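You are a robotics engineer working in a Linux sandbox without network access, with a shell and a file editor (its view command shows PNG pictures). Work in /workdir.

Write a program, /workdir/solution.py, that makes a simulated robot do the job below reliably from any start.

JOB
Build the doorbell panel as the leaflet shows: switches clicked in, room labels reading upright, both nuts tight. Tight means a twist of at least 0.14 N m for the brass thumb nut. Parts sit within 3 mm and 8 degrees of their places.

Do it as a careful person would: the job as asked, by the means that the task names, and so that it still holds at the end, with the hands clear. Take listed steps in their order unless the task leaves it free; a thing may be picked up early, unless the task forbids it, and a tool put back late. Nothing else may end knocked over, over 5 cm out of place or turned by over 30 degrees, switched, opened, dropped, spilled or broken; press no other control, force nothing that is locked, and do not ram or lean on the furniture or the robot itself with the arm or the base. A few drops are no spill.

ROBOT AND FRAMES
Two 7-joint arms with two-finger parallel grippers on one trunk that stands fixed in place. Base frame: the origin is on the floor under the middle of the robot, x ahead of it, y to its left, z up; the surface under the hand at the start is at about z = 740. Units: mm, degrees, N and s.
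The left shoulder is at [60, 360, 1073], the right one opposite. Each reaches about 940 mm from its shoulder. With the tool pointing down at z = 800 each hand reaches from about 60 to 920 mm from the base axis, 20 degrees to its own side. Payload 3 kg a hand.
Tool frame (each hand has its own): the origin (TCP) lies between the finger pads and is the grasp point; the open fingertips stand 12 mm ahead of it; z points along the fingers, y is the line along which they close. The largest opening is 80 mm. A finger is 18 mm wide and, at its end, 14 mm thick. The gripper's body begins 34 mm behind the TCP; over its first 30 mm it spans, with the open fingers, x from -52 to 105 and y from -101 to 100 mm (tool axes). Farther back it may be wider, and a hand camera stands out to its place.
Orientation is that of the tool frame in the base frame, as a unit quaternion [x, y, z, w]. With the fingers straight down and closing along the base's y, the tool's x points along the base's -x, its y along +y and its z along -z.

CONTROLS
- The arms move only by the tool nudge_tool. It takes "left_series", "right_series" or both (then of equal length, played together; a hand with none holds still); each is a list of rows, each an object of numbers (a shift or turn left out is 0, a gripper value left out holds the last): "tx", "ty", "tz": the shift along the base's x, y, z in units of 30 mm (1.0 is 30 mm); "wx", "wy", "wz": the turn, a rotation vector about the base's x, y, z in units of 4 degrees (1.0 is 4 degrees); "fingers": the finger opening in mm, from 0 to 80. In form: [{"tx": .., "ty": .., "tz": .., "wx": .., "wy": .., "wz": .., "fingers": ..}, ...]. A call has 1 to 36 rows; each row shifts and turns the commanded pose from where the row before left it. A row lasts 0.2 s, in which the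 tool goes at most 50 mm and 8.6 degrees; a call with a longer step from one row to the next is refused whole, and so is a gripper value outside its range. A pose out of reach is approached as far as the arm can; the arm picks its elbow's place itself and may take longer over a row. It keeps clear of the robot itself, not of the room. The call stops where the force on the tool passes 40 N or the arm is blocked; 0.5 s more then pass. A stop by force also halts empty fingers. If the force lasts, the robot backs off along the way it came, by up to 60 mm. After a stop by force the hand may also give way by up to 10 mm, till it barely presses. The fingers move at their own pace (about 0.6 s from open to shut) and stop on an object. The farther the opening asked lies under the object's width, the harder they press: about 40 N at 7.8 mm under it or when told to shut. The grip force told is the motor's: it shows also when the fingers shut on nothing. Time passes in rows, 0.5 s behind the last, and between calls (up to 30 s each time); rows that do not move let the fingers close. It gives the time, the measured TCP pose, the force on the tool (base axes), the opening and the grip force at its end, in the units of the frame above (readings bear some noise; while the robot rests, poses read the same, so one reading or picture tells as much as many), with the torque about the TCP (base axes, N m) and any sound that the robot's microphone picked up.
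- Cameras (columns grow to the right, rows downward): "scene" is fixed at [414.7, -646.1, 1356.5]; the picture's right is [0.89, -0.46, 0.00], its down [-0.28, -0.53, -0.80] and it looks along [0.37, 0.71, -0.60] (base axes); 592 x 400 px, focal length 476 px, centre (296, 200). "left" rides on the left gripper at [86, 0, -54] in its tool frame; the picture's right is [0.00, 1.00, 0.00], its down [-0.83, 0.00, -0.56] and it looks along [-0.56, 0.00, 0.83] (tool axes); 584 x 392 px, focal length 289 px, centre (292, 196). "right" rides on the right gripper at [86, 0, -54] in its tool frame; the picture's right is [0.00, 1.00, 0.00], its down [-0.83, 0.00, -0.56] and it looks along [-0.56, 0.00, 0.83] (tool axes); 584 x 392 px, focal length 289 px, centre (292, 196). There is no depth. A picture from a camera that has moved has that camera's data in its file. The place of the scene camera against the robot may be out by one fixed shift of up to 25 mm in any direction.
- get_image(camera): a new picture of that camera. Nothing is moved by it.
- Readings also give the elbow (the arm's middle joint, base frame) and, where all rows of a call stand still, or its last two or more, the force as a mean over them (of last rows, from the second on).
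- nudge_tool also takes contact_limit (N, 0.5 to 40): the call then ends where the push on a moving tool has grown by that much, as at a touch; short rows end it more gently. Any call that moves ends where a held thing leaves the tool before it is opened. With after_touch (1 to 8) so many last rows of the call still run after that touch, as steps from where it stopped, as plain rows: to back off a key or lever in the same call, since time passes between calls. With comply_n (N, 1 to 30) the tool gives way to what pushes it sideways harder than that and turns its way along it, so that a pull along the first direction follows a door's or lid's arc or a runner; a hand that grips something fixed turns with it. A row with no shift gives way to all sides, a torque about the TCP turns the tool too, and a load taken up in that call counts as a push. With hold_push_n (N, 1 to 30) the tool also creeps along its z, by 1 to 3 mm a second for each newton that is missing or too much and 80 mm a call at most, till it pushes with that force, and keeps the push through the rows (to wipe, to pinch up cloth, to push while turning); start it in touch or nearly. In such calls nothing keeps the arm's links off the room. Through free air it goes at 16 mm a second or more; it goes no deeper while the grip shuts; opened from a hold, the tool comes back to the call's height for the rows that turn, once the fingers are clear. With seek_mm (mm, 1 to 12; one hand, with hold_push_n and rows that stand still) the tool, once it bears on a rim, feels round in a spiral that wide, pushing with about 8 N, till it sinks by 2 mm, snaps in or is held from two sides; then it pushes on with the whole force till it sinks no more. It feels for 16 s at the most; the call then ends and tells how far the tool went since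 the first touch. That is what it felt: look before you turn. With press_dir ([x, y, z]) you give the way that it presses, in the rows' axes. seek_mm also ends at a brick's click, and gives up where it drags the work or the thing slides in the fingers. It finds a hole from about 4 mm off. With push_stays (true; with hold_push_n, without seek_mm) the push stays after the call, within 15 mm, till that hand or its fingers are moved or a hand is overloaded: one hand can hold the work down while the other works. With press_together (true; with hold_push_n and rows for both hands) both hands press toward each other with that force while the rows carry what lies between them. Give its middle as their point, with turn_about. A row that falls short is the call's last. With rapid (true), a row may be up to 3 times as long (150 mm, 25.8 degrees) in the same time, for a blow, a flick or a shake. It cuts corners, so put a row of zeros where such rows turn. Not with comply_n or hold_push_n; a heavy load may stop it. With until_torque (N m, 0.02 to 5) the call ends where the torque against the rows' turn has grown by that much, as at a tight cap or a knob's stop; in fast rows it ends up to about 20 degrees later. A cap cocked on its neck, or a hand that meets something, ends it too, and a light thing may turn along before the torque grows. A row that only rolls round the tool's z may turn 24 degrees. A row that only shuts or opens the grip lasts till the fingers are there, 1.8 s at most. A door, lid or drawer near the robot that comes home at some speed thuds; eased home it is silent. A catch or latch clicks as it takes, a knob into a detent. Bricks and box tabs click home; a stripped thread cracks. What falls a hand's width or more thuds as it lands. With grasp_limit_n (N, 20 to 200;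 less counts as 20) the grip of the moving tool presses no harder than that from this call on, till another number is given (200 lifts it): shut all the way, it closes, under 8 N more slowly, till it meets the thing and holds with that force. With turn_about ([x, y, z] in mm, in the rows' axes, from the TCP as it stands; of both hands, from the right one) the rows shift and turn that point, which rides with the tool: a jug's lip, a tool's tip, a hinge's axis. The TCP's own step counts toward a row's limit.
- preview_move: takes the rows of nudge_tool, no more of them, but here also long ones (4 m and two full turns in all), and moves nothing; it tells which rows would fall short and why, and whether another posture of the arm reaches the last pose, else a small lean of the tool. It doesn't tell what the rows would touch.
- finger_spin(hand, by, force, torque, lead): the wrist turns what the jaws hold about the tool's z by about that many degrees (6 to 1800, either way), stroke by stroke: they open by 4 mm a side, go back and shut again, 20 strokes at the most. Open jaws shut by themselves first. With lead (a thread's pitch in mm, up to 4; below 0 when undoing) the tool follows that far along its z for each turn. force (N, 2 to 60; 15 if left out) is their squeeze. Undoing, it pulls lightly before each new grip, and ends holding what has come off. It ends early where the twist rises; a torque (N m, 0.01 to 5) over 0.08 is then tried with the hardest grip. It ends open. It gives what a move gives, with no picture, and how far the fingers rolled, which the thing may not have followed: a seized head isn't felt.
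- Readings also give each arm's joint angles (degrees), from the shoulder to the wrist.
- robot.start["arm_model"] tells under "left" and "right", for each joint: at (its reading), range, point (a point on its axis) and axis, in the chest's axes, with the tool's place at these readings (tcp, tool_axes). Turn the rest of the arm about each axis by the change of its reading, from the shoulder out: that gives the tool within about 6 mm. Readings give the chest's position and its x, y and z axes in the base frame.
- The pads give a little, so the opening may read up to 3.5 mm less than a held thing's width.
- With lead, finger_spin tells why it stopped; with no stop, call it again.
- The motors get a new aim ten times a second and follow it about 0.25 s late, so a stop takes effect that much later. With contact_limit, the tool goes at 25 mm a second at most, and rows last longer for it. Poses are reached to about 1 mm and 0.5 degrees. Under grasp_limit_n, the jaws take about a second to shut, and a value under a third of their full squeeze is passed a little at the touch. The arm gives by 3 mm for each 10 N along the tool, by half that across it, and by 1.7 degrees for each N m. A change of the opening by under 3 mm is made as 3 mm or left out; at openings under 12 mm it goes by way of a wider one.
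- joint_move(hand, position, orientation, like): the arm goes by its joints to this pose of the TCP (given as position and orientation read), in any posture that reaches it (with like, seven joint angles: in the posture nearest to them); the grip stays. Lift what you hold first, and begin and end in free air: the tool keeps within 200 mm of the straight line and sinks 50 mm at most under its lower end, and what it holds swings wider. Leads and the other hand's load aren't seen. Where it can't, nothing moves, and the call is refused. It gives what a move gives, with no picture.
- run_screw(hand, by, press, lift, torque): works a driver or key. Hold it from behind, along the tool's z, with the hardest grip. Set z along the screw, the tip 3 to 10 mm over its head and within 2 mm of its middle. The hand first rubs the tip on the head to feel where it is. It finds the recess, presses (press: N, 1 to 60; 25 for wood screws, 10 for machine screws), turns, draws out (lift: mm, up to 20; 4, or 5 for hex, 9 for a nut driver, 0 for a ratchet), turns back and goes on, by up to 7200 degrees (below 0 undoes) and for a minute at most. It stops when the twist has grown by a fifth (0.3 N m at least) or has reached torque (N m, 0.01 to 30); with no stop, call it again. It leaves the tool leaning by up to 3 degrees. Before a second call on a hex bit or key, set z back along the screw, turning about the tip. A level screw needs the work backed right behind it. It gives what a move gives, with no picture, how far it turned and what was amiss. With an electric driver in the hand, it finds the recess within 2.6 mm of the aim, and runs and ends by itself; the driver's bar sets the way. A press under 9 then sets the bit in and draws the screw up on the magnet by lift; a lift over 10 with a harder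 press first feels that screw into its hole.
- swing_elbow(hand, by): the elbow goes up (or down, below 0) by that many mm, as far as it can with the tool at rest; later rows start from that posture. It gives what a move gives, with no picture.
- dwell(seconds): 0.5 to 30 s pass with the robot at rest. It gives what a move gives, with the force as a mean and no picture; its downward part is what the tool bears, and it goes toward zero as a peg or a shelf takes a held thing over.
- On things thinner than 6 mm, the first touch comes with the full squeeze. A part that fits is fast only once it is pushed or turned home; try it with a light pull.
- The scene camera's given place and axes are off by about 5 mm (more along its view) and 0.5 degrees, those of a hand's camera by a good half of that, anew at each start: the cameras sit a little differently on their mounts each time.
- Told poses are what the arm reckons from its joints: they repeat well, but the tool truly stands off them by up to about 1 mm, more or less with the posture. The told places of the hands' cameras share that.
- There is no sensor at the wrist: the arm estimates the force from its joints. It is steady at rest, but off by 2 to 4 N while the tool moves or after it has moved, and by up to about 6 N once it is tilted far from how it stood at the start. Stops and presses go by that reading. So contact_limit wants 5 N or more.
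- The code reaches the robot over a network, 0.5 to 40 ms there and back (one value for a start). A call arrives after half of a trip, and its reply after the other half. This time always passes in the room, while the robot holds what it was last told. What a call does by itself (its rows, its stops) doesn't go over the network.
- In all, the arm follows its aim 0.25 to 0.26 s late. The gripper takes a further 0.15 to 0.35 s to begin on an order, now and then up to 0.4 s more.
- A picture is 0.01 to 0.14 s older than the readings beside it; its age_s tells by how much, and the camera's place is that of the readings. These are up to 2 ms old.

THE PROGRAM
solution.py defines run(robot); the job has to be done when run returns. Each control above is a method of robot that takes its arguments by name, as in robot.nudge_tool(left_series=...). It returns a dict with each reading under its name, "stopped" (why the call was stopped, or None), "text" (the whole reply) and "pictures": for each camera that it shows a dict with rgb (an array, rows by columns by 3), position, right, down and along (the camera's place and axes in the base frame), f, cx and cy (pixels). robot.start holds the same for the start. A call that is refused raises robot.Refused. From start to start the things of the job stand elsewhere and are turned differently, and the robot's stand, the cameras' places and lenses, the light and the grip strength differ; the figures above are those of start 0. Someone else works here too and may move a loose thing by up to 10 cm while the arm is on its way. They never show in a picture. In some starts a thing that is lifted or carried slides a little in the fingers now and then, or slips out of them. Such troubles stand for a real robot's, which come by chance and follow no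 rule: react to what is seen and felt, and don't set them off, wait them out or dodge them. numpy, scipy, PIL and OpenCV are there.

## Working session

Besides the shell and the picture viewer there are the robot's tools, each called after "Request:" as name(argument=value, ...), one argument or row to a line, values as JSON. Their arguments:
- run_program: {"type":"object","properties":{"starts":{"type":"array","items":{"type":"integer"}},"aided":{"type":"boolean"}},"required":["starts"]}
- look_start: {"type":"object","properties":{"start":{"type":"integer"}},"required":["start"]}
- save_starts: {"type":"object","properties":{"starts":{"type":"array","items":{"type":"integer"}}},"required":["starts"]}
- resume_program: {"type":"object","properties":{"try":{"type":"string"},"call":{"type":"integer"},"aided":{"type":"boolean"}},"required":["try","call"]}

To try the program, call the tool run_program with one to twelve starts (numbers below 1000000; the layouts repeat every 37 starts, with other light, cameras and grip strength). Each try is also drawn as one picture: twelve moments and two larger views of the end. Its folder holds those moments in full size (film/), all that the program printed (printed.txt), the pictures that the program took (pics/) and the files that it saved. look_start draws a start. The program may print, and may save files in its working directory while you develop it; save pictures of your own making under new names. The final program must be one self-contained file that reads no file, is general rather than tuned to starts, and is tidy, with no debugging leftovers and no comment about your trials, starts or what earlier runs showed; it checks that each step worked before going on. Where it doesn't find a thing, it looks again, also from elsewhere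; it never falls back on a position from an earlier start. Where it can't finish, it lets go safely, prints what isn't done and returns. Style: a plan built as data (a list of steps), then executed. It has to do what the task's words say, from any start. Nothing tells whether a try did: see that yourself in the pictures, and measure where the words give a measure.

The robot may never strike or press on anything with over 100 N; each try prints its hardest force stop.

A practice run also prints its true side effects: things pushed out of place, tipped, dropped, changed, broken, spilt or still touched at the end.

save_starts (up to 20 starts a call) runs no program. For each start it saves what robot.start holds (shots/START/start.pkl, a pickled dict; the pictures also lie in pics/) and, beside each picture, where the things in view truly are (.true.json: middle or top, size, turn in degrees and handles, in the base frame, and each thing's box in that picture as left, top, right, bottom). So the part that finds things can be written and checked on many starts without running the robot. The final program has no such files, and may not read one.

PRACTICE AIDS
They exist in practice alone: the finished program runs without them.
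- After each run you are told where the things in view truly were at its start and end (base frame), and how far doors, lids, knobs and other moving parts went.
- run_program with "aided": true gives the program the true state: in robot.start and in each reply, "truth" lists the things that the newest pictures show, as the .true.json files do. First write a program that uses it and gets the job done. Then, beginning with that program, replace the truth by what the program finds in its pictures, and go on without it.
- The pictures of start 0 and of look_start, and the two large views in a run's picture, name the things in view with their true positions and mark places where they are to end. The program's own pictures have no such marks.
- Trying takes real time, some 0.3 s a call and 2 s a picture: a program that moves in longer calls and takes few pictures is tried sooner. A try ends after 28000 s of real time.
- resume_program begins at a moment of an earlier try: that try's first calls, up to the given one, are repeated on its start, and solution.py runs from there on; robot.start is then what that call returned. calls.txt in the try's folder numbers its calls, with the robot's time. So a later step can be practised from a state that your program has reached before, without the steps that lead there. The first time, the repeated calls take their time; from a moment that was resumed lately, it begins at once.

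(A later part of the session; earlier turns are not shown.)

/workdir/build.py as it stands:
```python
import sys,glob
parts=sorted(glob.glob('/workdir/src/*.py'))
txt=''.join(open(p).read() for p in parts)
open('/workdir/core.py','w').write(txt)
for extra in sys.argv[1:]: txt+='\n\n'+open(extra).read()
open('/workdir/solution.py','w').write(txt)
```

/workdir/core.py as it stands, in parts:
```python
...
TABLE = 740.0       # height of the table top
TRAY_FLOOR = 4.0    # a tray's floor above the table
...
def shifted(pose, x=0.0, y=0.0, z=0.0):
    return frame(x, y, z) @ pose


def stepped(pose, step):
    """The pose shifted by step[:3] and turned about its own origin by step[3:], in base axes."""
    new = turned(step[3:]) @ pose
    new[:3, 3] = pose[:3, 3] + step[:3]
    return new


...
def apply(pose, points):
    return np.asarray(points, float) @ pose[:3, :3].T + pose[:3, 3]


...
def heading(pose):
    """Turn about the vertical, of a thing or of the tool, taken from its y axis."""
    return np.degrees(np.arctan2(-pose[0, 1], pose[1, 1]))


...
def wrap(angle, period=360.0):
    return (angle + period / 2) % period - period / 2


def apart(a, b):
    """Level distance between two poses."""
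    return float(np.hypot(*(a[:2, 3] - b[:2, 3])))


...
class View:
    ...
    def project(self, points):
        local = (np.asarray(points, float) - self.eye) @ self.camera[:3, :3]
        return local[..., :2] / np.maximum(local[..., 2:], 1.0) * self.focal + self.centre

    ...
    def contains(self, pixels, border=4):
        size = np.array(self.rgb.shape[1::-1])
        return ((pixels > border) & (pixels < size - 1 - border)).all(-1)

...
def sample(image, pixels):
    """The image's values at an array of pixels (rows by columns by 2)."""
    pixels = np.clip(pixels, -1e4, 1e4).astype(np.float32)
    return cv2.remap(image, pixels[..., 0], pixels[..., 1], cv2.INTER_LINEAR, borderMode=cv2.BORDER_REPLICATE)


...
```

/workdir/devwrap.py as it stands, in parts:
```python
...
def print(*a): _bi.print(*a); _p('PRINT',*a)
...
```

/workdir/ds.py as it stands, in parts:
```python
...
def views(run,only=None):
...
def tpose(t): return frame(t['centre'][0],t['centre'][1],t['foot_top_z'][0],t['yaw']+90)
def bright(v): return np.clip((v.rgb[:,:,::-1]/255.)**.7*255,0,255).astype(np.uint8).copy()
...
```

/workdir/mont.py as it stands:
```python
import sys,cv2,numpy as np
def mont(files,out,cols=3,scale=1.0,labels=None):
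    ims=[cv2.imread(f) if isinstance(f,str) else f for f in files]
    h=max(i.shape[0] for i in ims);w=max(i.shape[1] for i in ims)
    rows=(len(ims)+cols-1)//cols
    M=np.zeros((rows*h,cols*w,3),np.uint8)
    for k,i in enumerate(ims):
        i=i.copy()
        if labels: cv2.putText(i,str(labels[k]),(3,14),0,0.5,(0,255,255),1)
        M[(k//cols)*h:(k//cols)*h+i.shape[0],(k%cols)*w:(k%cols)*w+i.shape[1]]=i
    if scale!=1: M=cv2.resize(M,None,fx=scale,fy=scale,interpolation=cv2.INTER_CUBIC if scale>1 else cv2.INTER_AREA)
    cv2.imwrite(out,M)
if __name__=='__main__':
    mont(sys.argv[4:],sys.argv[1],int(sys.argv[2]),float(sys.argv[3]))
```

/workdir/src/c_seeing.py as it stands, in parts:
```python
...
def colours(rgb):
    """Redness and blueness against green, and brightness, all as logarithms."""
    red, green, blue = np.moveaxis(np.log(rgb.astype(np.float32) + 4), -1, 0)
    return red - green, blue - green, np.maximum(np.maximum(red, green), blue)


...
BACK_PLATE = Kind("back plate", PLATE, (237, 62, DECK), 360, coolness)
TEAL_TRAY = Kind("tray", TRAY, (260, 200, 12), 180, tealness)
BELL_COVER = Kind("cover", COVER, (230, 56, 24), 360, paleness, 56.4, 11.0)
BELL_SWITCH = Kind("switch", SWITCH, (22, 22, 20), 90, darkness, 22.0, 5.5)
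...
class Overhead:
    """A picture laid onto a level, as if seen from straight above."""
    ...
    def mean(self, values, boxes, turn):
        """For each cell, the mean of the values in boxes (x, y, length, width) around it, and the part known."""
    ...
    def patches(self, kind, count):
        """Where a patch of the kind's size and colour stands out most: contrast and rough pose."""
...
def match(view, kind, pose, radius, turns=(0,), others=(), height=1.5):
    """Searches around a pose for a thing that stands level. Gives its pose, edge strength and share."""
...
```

View /workdir/v/a.png

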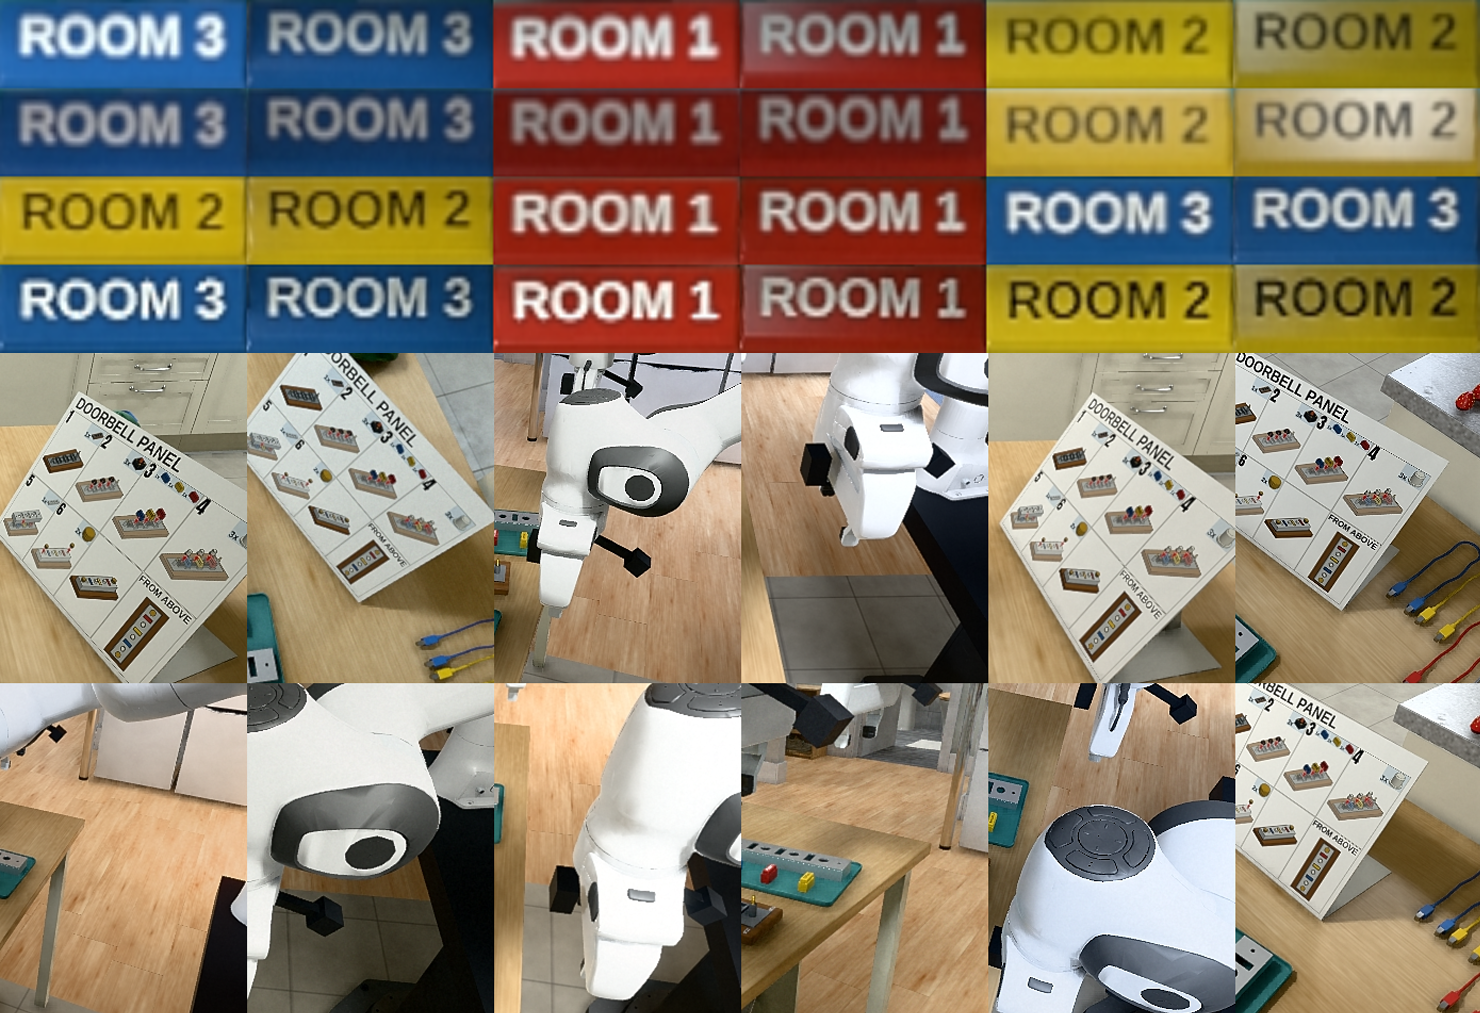

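```bash
cd /workdir && cat >> src/c_seeing.py <<'E'


def own_colour(view, kind, pose):
    """How much of the thing's own colours the picture shows where the thing would be."""
    def tinted(tint, points):
        return float(tint(*colours(sample(view.rgb, view.project(apply(pose, points))[None]))).mean())

    length, width, height = kind.size
    face = [(i * length * 0.3, j * width * 0.3, height * 0.7) for i in (-1, 0, 1) for j in (-1, 0, 1)]
    if kind is BELL_SWITCH:
        return min(2 * tinted(darkness, face), tinted(orangeness, [(0, 0, 18.5), (0, 0, 17)]))
    return tinted(kind.tint, face) if length < 100 else 1.0


def reads_upright(view, pose):
    """Whether a label's print is upright toward its x axis: the gap before the number is then on the right."""
    x, y = np.meshgrid(np.arange(-4.5, 5.1, 0.25), np.arange(-11.5, 11.6, 0.25), indexing="ij")
    face = sample(view.tone, view.project(apply(pose, np.dstack([x, y, np.full(x.shape, 24.0)]))))
    ink = np.convolve(face.std(0).sum(-1), np.ones(7), "valid")
    return ink[:15].min() < ink[-15:].min()


def find_large(view, kind, count=3):
    """Large things of a kind in a picture, the best first: pose and quality."""
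    found = []
    for _, pose in Overhead(view, TABLE + kind.size[2]).patches(kind, count):
        ways = [stepped(pose, [0, 0, 0, 0, 0, turn]) for turn in range(0, kind.period, 180)]
        if kind is BELL_COVER:
            ways = [shifted(way, z=TRAY_FLOOR - 1) for way in ways]
        tries = [match(view, kind, way, 15, (-5, -2.5, 0, 2.5, 5)) for way in ways]
        found.append(max(((pose, edge * share) for pose, edge, share in tries), key=lambda entry: entry[1]))
    return sorted(found, key=lambda entry: -entry[1])


def table_edge(views):
    """The table's near edge as x = a + b y: the one straight step of colour that all views agree on."""
    lines = [(a, b) for b in np.arange(-0.2, 0.201, 0.01) for a in np.arange(450, 700, 2.0)]
    y = np.arange(-400, 401, 10.0)
    points = np.array([np.c_[a + b * y, y, np.full(len(y), TABLE)] for a, b in lines])
    scores = np.full(len(lines), np.inf)
    for view in views:
        near, far = (view.project(points + (shift, 0, 0)) for shift in (-3.5, 3.5))
        known = view.contains(near) & view.contains(far)
        step = np.dstack(colours(sample(view.rgb, far))) - np.dstack(colours(sample(view.rgb, near)))
        step = (np.tanh(np.linalg.norm(step, axis=-1) / 0.25) * known).sum(1) / np.maximum(known.sum(1), 1)
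        scores = np.minimum(scores, np.where(known.sum(1) > 15, step, 0))
    return lines[scores.argmax()], scores.max()
E
python3 build.py
cat > t9.py <<'E'
from ds import *
import sys,time
NM={'cover':'bell cover','back plate':'bell back plate','tray':'tray'}
for s in map(int,sys.argv[1:]):
    V=views(f'013_start{s}',(1,2,5,7,27,29)); TR={(t['name'],tuple(t['centre'])):t for _,_,_,tr in V for t in tr if 'foot_top_z' in t}
    t0=time.time(); e,sc=table_edge([v for i,_,v,_ in V if i in(5,27,1,2)]); out=f'{s} edge {e[0]:.0f} {e[1]:.2f} q{sc:.2f} ({time.time()-t0:.1f}s)'
    for i,side,v,tr in V:
        if i<5: continue
        out+=f'\n  {i:2d}'
        for k in(BACK_PLATE,TEAL_TRAY,BELL_COVER):
            if k is BELL_COVER and side=='left': continue
            T=[tpose(t) for t in TR.values() if NM[k.name] in t['name']]; t0=time.time()
            out+=f' | {k.name[:5]}'
            for p,q in find_large(v,k)[:2]:
                t=min(T,key=lambda t:apart(t,p)); out+=f' q{q:.2f} d{apart(t,p):.0f} a{wrap(heading(p)-heading(t),k.period):.0f};'
    print(out,f'{time.time()-t0:.1f}s',flush=True)
E
export OMP_NUM_THREADS=1 OPENBLAS_NUM_THREADS=1
time (python3 t9.py 3 5 9 13 17 22 >o1 & python3 t9.py 25 27 31 33 34 12 >o2; wait); cat o1 o2
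```

```text
3 edge 588 -0.01 q0.88 (0.6s)
   5 | back  q0.65 d3 a1; q0.35 d58 a1; | tray q0.57 d6 a0; q0.17 d113 a-75;
   7 | back  q0.74 d2 a0; q0.19 d27 a1; | tray q0.73 d3 a0; q0.23 d128 a-0;
  27 | back  q0.54 d1 a0; q0.26 d59 a0; | tray q0.76 d4 a-1; q0.74 d4 a0; | cover q0.83 d2 a0; q0.36 d61 a0;
  29 | back  q0.73 d1 a0; q0.43 d59 a0; | tray q0.65 d3 a0; q0.35 d141 a0; | cover q0.90 d1 a0; q0.39 d59 a0; 4.1s
5 edge 546 0.00 q0.84 (0.5s)
   5 | back  q0.63 d1 a-0; q0.28 d56 a-0; | tray q0.58 d4 a0; q0.13 d137 a-77;
   7 | back  q0.17 d28 a180; q0.03 d153 a-163; | tray q0.70 d1 a0; q0.25 d131 a0;
  27 | back  q0.56 d2 a-0; q0.27 d29 a180; | tray q0.97 d3 a0; q0.50 d3 a-0; | cover q0.89 d1 a-0; q0.20 d272 a173;
  29 | back  q0.71 d1 a-0; q0.27 d29 a180; | tray q0.74 d2 a-0; q0.19 d144 a2; | cover q0.88 d1 a-0; q0.18 d271 a173; 3.2s
9 edge 542 0.00 q0.85 (0.4s)
   5 | back  q0.52 d2 a-0; q0.27 d60 a-0; | tray q0.57 d5 a-0; q0.20 d147 a58;
   7 | back  q0.71 d1 a-0; q0.58 d59 a-0; | tray q0.57 d4 a-0; q0.24 d132 a-1;
  27 | back  q0.61 d1 a-0; q0.29 d58 a-0; | tray q0.90 d10 a-0; q0.75 d3 a0; | cover q0.86 d1 a0; q0.42 d27 a-180;
  29 | back  q0.75 d1 a-0; q0.45 d58 a-0; | tray q0.65 d1 a1; q0.37 d123 a-1; | cover q0.86 d1 a0; q0.35 d28 a-180; 3.2s
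13 edge 550 -0.06 q0.53 (0.4s)
   5 | back  q0.53 d1 a0; q0.28 d58 a0; | tray q0.96 d3 a0; q0.53 d13 a1;
   7 | back  q0.76 d1 a0; q0.35 d58 a0; | tray q0.91 d1 a0; q0.32 d134 a0;
  27 | back  q0.60 d1 a1; q0.31 d58 a1; | tray q0.75 d3 a0; q0.14 d121 a0; | cover q0.83 d1 a0; q0.26 d272 a174;
  29 | back  q0.42 d58 a1; q0.30 d29 a-179; | tray q0.79 d1 a0; q0.27 d132 a-90; | cover q0.86 d1 a0; q0.62 d58 a0; 4.1s
17 edge 644 0.06 q0.43 (0.4s)
   5 | back  q0.60 d3 a-1; q0.26 d57 a-1; | tray q0.99 d6 a-0; q0.66 d7 a-0;
   7 | back  q0.79 d2 a-1; q0.59 d58 a-1; | tray q0.95 d2 a-1; q0.30 d133 a-0;
  27 | back  q0.71 d3 a-0; q0.33 d56 a-0; | tray q0.66 d4 a-0; q0.26 d134 a74; | cover q0.91 d3 a-0; q0.26 d234 a163;
  29 | back  q0.11 d25 a8; q0.09 d58 a8; | tray q0.79 d6 a-0; q0.29 d143 a-0; | cover q0.94 d2 a-0; q0.29 d229 a164; 3.5s
22 edge 618 0.00 q0.60 (0.4s)
   5 | back  q0.74 d1 a1; q0.54 d59 a1; | tray q0.58 d3 a0; q0.24 d62 a-1;
   7 | back  q0.82 d0 a0; q0.38 d58 a0; | tray q0.79 d1 a0; q0.31 d133 a0;
  27 | back  q0.69 d1 a1; q0.33 d59 a1; | tray q0.92 d5 a0; q0.49 d5 a-0; | cover q0.89 d2 a0; q0.19 d243 a-14;
  29 | back  q0.82 d1 a1; q0.48 d59 a1; | tray q0.66 d3 a0; q0.32 d123 a-0; | cover q0.87 d2 a0; q0.17 d254 a-14; 3.3s
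25 edge 672 -0.13 q0.50 (0.4s)
   5 | back  q0.63 d1 a-0; q0.32 d59 a-0; | tray q0.89 d6 a-0; q0.71 d9 a-0;
   7 | back  q0.81 d0 a0; q0.37 d59 a-0; | tray q0.93 d3 a-0; q0.28 d135 a-0;
  27 | back  q0.66 d1 a-0; q0.35 d58 a-0; | tray q0.64 d3 a-0; q0.26 d130 a90; | cover q0.90 d0 a-0; q0.32 d265 a12;
  29 | back  q0.77 d1 a-0; q0.52 d58 a-0; | tray q0.72 d1 a-0; q0.41 d126 a-0; | cover q0.91 d0 a-0; q0.45 d58 a-0; 3.2s
27 edge 546 0.01 q0.91 (0.4s)
   5 | back  q0.37 d4 a-1; q0.21 d56 a-1; | tray q0.66 d4 a-0; q0.18 d126 a-0;
   7 | back  q0.02 d154 a179; q0.02 d240 a-91; | tray q0.60 d5 a-0; q0.31 d127 a0;
  27 | back  q0.48 d2 a-0; q0.22 d59 a-0; | tray q0.92 d3 a0; q0.74 d6 a-1; | cover q0.61 d3 a-1; q0.25 d284 a-25;
  29 | back  q0.64 d1 a-0; q0.29 d59 a-0; | tray q0.76 d6 a-1; q0.36 d3 a-3; | cover q0.62 d3 a-1; q0.42 d29 a179; 3.2s
31 edge 544 0.00 q0.89 (0.4s)
   5 | back  q0.54 d1 a-0; q0.29 d59 a-0; | tray q0.86 d2 a-0; q0.19 d125 a-0;
   7 | back  q0.02 d111 a1; q0.01 d257 a-165; | tray q0.77 d1 a-0; q0.30 d129 a-0;
  27 | back  q0.56 d1 a0; q0.28 d28 a-179; | tray q0.97 d1 a0; q0.79 d2 a0; | cover q0.89 d1 a-0; q0.22 d281 a-33;
  29 | back  q0.70 d1 a0; q0.35 d28 a-180; | tray q0.80 d1 a-0; q0.37 d6 a-4; | cover q0.95 d1 a-0; q0.19 d281 a148; 3.9s
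33 edge 544 0.01 q0.88 (0.5s)
   5 | back  q0.67 d4 a-0; q0.27 d33 a180; | tray q0.71 d3 a1; q0.15 d136 a-0;
   7 | back  q0.02 d162 a167; q0.02 d276 a77; | tray q0.89 d3 a1; q0.28 d127 a-0;
  27 | back  q0.67 d1 a-0; q0.31 d58 a-0; | tray q0.91 d6 a0; q0.90 d4 a0; | cover q0.96 d2 a0; q0.22 d262 a7;
  29 | back  q0.78 d1 a-0; q0.35 d58 a-0; | tray q0.74 d5 a0; q0.24 d142 a-0; | cover q0.96 d1 a0; q0.23 d263 a6; 4.3s
34 edge 670 0.09 q0.48 (0.5s)
   5 | back  q0.56 d2 a-0; q0.27 d57 a-0; | tray q0.98 d7 a-0; q0.24 d66 a1;
   7 | back  q0.71 d3 a-0; q0.34 d30 a180; | tray q0.70 d2 a-0; q0.34 d133 a-0;
  27 | back  q0.69 d2 a0; q0.34 d58 a0; | tray q0.67 d3 a1; q0.13 d106 a51; | cover q0.96 d2 a0; q0.26 d322 a-21;
  29 | back  q0.26 d4 a6; q0.19 d48 a-178; | tray q0.49 d2 a0; q0.31 d128 a1; | cover q0.95 d1 a0; q0.47 d59 a0; 3.7s
12 edge 542 0.00 q0.77 (0.6s)
   5 | back  q0.53 d1 a0; q0.26 d30 a-180; | tray q0.63 d2 a-0; q0.14 d78 a-9;
   7 | back  q0.64 d1 a0; q0.40 d59 a0; | tray q0.55 d2 a0; q0.27 d129 a-0;
  27 | back  q0.48 d2 a1; q0.21 d60 a1; | tray q0.63 d4 a1; q0.57 d7 a-2; | cover q0.51 d3 a0; q0.18 d288 a-25;
  29 | back  q0.31 d56 a1; q0.17 d7 a1; | tray q0.60 d3 a0; q0.28 d124 a0; | cover q0.56 d2 a0; q0.18 d275 a155; 3.3s
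real	3m49.293s
user	7m17.025s
sys	0m0.890s
```

```bash
cd /workdir && cat > t10.py <<'E'
from ds import *
ims=[]
for s in (13,25,34):
    V=views(f'013_start{s}',(1,2,5,27))
    for i,side,v,tr in V: print(s,i,v.eye.round(),table_edge([v])); ims.append(bright(v))
mont(ims,'v/a.png',4,.62)
E
python3 t10.py
```

```text
13 1 [ 481.  300. 1042.] ((np.float64(540.0), np.float64(0.010000000000000175)), np.float64(0.9368710640149239))
13 2 [ 544. -111. 1099.] ((np.float64(546.0), np.float64(-0.0799999999999999)), np.float64(0.5974273681640625))
13 5 [ 508.  167. 1064.] ((np.float64(544.0), np.float64(1.6653345369377348e-16)), np.float64(0.9310900614811823))
13 27 [ 506. -170. 1067.] ((np.float64(544.0), np.float64(0.010000000000000175)), np.float64(0.838464957017165))
25 1 [ 227.  692. 1059.] ((np.float64(600.0), np.float64(0.12000000000000027)), np.float64(0.8669877052307129))
25 2 [ 535. -142. 1065.] ((np.float64(544.0), np.float64(0.030000000000000193)), np.float64(0.9614125420065487))
25 5 [ 507.  171. 1066.] ((np.float64(542.0), np.float64(1.6653345369377348e-16)), np.float64(0.9388584723839393))
25 27 [ 504. -172. 1069.] ((np.float64(542.0), np.float64(1.6653345369377348e-16)), np.float64(0.8962308443509616))
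34 1 [ 225.  697. 1058.] ((np.float64(592.0), np.float64(0.12000000000000027)), np.float64(0.8453493620219984))
34 2 [ 393.  -67. 1098.] ((np.float64(542.0), np.float64(1.6653345369377348e-16)), np.float64(0.9724147957815251))
34 5 [ 507.  172. 1067.] ((np.float64(544.0), np.float64(1.6653345369377348e-16)), np.float64(0.9451841941246619))
34 27 [ 507. -170. 1068.] ((np.float64(540.0), np.float64(1.6653345369377348e-16)), np.float64(0.9131595905010517))
```

View /workdir/v/a.png

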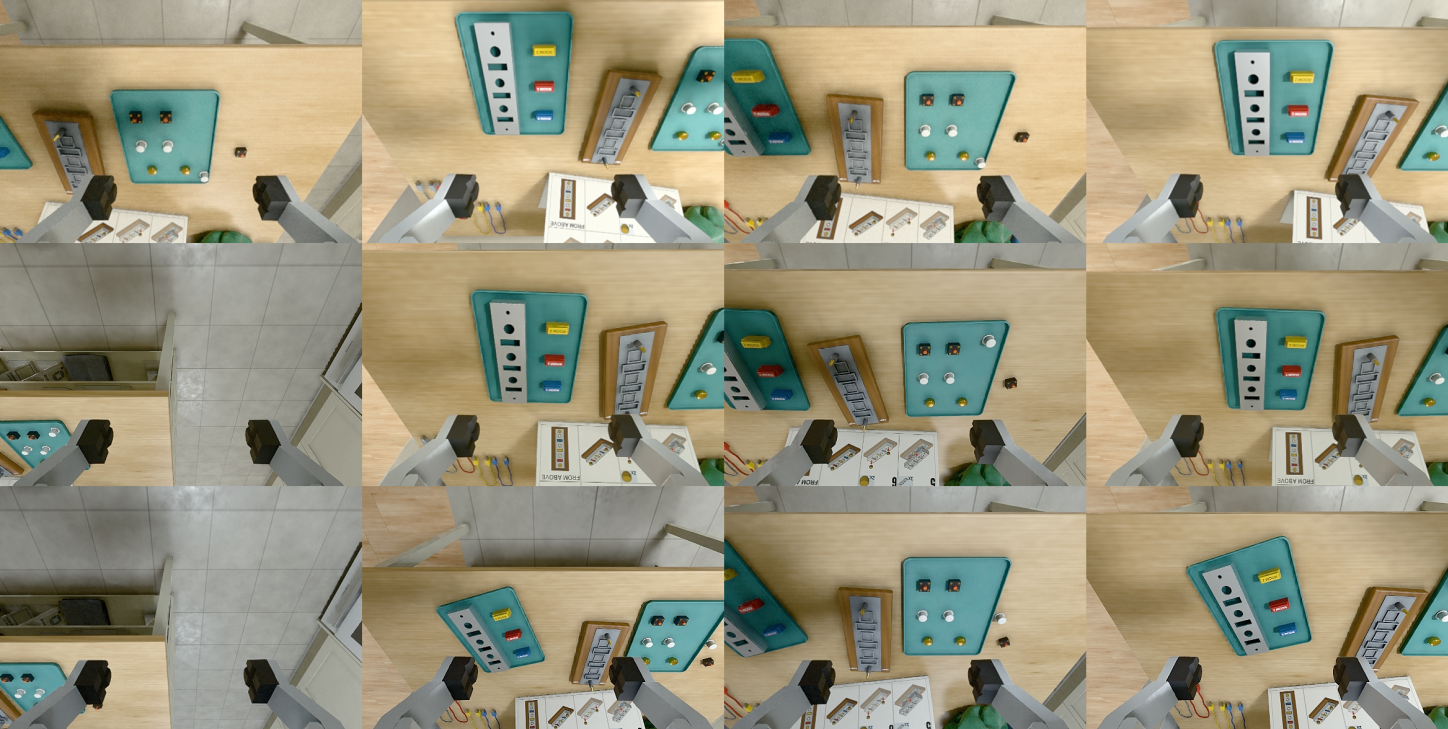

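```bash
cd /workdir && sed -n 1,200p exp2.py | head -90; ls runs/007_start0; grep -n -i "snap\|seek" runs/00[5-9]_start0/printed.txt | cut -c1-420 | head -14; grep -h -i "preview" runs/*/printed.txt | cut -c1-500 | head -3
```

```text
np.set_printoptions(suppress=True,linewidth=200)
def show(T): return ' '.join(f'{v:.2f}' for v in np.r_[T[:3,3],heading(T),lean(T)])
FLAT=(5,5,2,.05,.05,5)
RS=(5,5,2,.05,.05,.05)
def locate(h,shape,guess,others=(),r=3,turns=(0,),spread=FLAT):
    v=h.look(); p,sc=search(v,shape,guess,r,1,turns,others); p,sh=fit([v],shape,p,spread,others)
    print('fit',show(p),round(sc,2),round(sh,2)); return p,v
def pick(h,shape,guess,tipz,yaw,op,force=200,spread=FLAT,tilt=0,up=825):
    x,y,z=guess[:3,3]
    h.move(tool_pose(x,y,830,yaw,tilt),opening=min(80,op+10))
    h.move(tool_pose(x,y,z+tipz+TIP+25,yaw,tilt))
    p,v=locate(h,shape,guess,spread=spread)
    yaw=yaw+wrap(heading(p)-yaw,90) if shape not in(NUT,BUTTON) else yaw
    x,y=p[:2,3]
    h.move(tool_pose(x,y,z+tipz+TIP+20,yaw,tilt),tool_pose(x,y,z+tipz+TIP,yaw,tilt),pace=10,opening=op)
    p,v=locate(h,shape,p,r=0,spread=spread)
    print('pre inhand',show(inverse(v.tool)@p))
    h.jaws(0,grasp_limit_n=force)
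    p,v=locate(h,shape,p,r=0,spread=(1,1,.1,.05,.05,.3))
    inh=inverse(v.tool)@p; print('inhand',show(inh))
    h.move(shifted(h.aim,z=up-h.aim[2,3]))
    p,v=locate(h,shape,h.pose@inh,r=0,spread=(1,1,.3,.05,.3,.3)); inh2=inverse(v.tool)@p; print('inhand',show(inh2))
    return inh
def align(h,shape,inh,plate,seat,above,others=(),spread=(.5,.5,.2,.05,.05,.2),off=(0,0),refit=True):
    for k in range(2):
        goal=plate@seat
        if shape in(NUT,BUTTON): goal=frame(*goal[:3,3],heading(plate))
        t=shifted(goal@inverse(inh),off[0],off[1],above)
        h.move(*([shifted(t,z=h.aim[2,3]-t[2,3])] if k==0 else []),t)
        v=h.look()
        p,sh=fit([v],shape,v.tool@inh,spread); inh2=inverse(v.tool)@p
        oth=[(shape,p)]+[(s,plate@q) for s,q in others]
        sh2=0
        if refit:
            plate,sc=search(v,PLATE,plate,3,1,(-1,0,1),oth)
            plate,sh2=fit([v],PLATE,plate,FLAT,oth)
        print('held',show(inh2),round(sh,2),'plate',show(plate),round(sh2,2),'rel',show(inverse(plate@seat)@p))
    return plate
def run(robot):
    L,R=Hand(robot,'left'),Hand(robot,'right')
    for h in(L,R): h.calibrate(h.look())
    plate=frame(721,-75,740,-2)
    R.move(tool_pose(677,-73,830,-2),opening=66)
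    plate,v=locate(R,PLATE,plate)
    g=levelled(plate);g[2,3]=740;g=g@tool_pose(LABEL_X[2],0,DECK+3+TIP)
    R.move(g,pace=10); R.jaws(0,grasp_limit_n=30)
    R.move(shifted(g,-55),pace=10); R.jaws(66); R.move(shifted(g,-55,0,60))
    plate,v=locate(R,PLATE,shifted(plate,-55),r=6)
    inh=pick(R,LABEL,frame(661,-224,744,7),9,7,60)
    seat=frame(LABEL_X[1],0,DECK)
    plate=align(R,LABEL,inh,plate,seat,9)
    z0=(plate@seat@inverse(inh))[2,3];print('seated z',z0)
    R.move(shifted(R.aim,z=-13),pace=1,contact_limit=6); R.look()
    R.take(R.nudge([{}]*5,hold_push_n=12,seek_mm=2),None); R.look()
    R.jaws(52); R.move(shifted(R.aim,z=25))
    p,v=locate(R,LABEL,plate@seat,r=1); plate,sh=fit([v],PLATE,plate,FLAT,[(LABEL,p)]); print('rel',show(inverse(plate)@p))
    R.move(plate@tool_pose(0,0,90))
    plate,v=locate(R,PLATE,plate,[(LABEL,p)])
    inh=pick(R,COVER,frame(741,-301,744,7),11,7,74,up=840)
    seat=frame(0,0,DECK)
    plate=align(R,COVER,inh,plate,seat,38,refit=False)
    z0=(plate@seat@inverse(inh))[2,3];print('seated z',z0)
    R.move(shifted(R.aim,z=-22),pace=3,contact_limit=6); R.look()
    R.move(shifted(R.aim,z=z0-4-R.aim[2,3]),pace=1,contact_limit=6); R.look()
    R.take(R.nudge([{}]*5,hold_push_n=12,seek_mm=2),None); R.look()
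    R.jaws(74); R.move(shifted(R.aim,z=35))
    p,v=locate(R,COVER,plate@seat,r=1); print('rel',show(inverse(plate)@p))
    R.move(shifted(R.aim,z=50),tool_pose(560,-350,950))
    L.move(tool_pose(760,160,850))
    p,v=locate(L,NUT,frame(841,87,744),spread=RS)
    inh=pick(L,NUT,frame(841,87,744),3,-19,44,25,RS,tilt=14,up=780)
    t=frame(740,130,744)@inverse(inh);t[2,3]=744+15
    L.move(shifted(t,z=20),shifted(t,z=3)); L.move(t,pace=1,contact_limit=6); L.jaws(44);L.move(shifted(t,z=40))
    inh=pick(L,NUT,frame(740,130,744),3,0,44,25,RS)
    L.move(plate@tool_pose(-100,0,110))
    v=L.look(); cov,sc=search(v,COVER,plate@frame(0,0,DECK),3,1); cov,sh=fit([v],COVER,cov,FLAT,[(NUT,v.tool@inh)]); print('cover',show(cov),sh)
    plate=cov@frame(0,0,-DECK)
    seat=frame(STUD_X[1],0,STUD_TOP)
    plate=align(L,NUT,inh,plate,seat,4,refit=False)
    z0=(plate@seat@inverse(inh))[2,3];print('stud top z',z0)
    L.move(shifted(L.aim,z=-14),pace=1,contact_limit=5); L.look()
calls.txt
film
film.png
pics
printed.txt
solution.py
runs/008_start0/printed.txt:27:   #27 t29.4 nudge l [636.2, -76.2, 778.3] F[-1.7, 2.4, 10.6] w21.1 g39.9 j4 81 {'hold_push_n': 10} heard: snap
runs/008_start0/printed.txt:51:   #50 t65.9 nudge l [575.6, -68.6, 775.7] F[-0.8, 2.3, 8.3] w0.0 g30.8 j4 97 {'hold_push_n': 25, 'seek_mm': 3} the left tool went since the first touch: [-2.7, 5.0, -0.6]
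runs/008_start0/printed.txt:74:   #71 t102.5 nudge r [661.7, -79.5, 786.5] F[2.7, 0.4, 7.7] w39.0 g39.3 j4 100 {'hold_push_n': 12, 'seek_mm': 3} the right tool went since the first touch: [0.0, -3.3, -0.1]
runs/008_start0/printed.txt:97:   #92 t126.0 nudge l [633.1, -72.0, 792.6] F[-1.9, 0.1, 0.0] w16.7 g22.7 j4 84 {'hold_push_n': 12, 'seek_mm': 3} the left tool went since the first touch: [-0.4, 4.5, -6.1] | stopped in row 5 (left hand): it sank and bears again, or is held from two sides; the commanded pose is now the measured one
runs/009_start0/printed.txt:27:   #26 t26.5 nudge r [680.4, -76.1, 782.1] F[-1.1, 0.1, 1.4] w39.1 g39.3 j4 94 {'hold_push_n': 12, 'seek_mm': 2} the right tool went since the first touch: [-3.1, -0.6, -6.0] | stopped in row 5 (right hand): it sank and bears again, or is held from two sides; the commanded pose is now the measured one
runs/009_start0/printed.txt:53:   #50 t63.1 nudge r [667.1, -75.3, 782.1] F[-1.4, -6.7, 8.8] w55.9 g40.1 j4 98 {'hold_push_n': 12, 'seek_mm': 2} the right tool went since the first touch: [-0.7, 0.2, -2.0]
```

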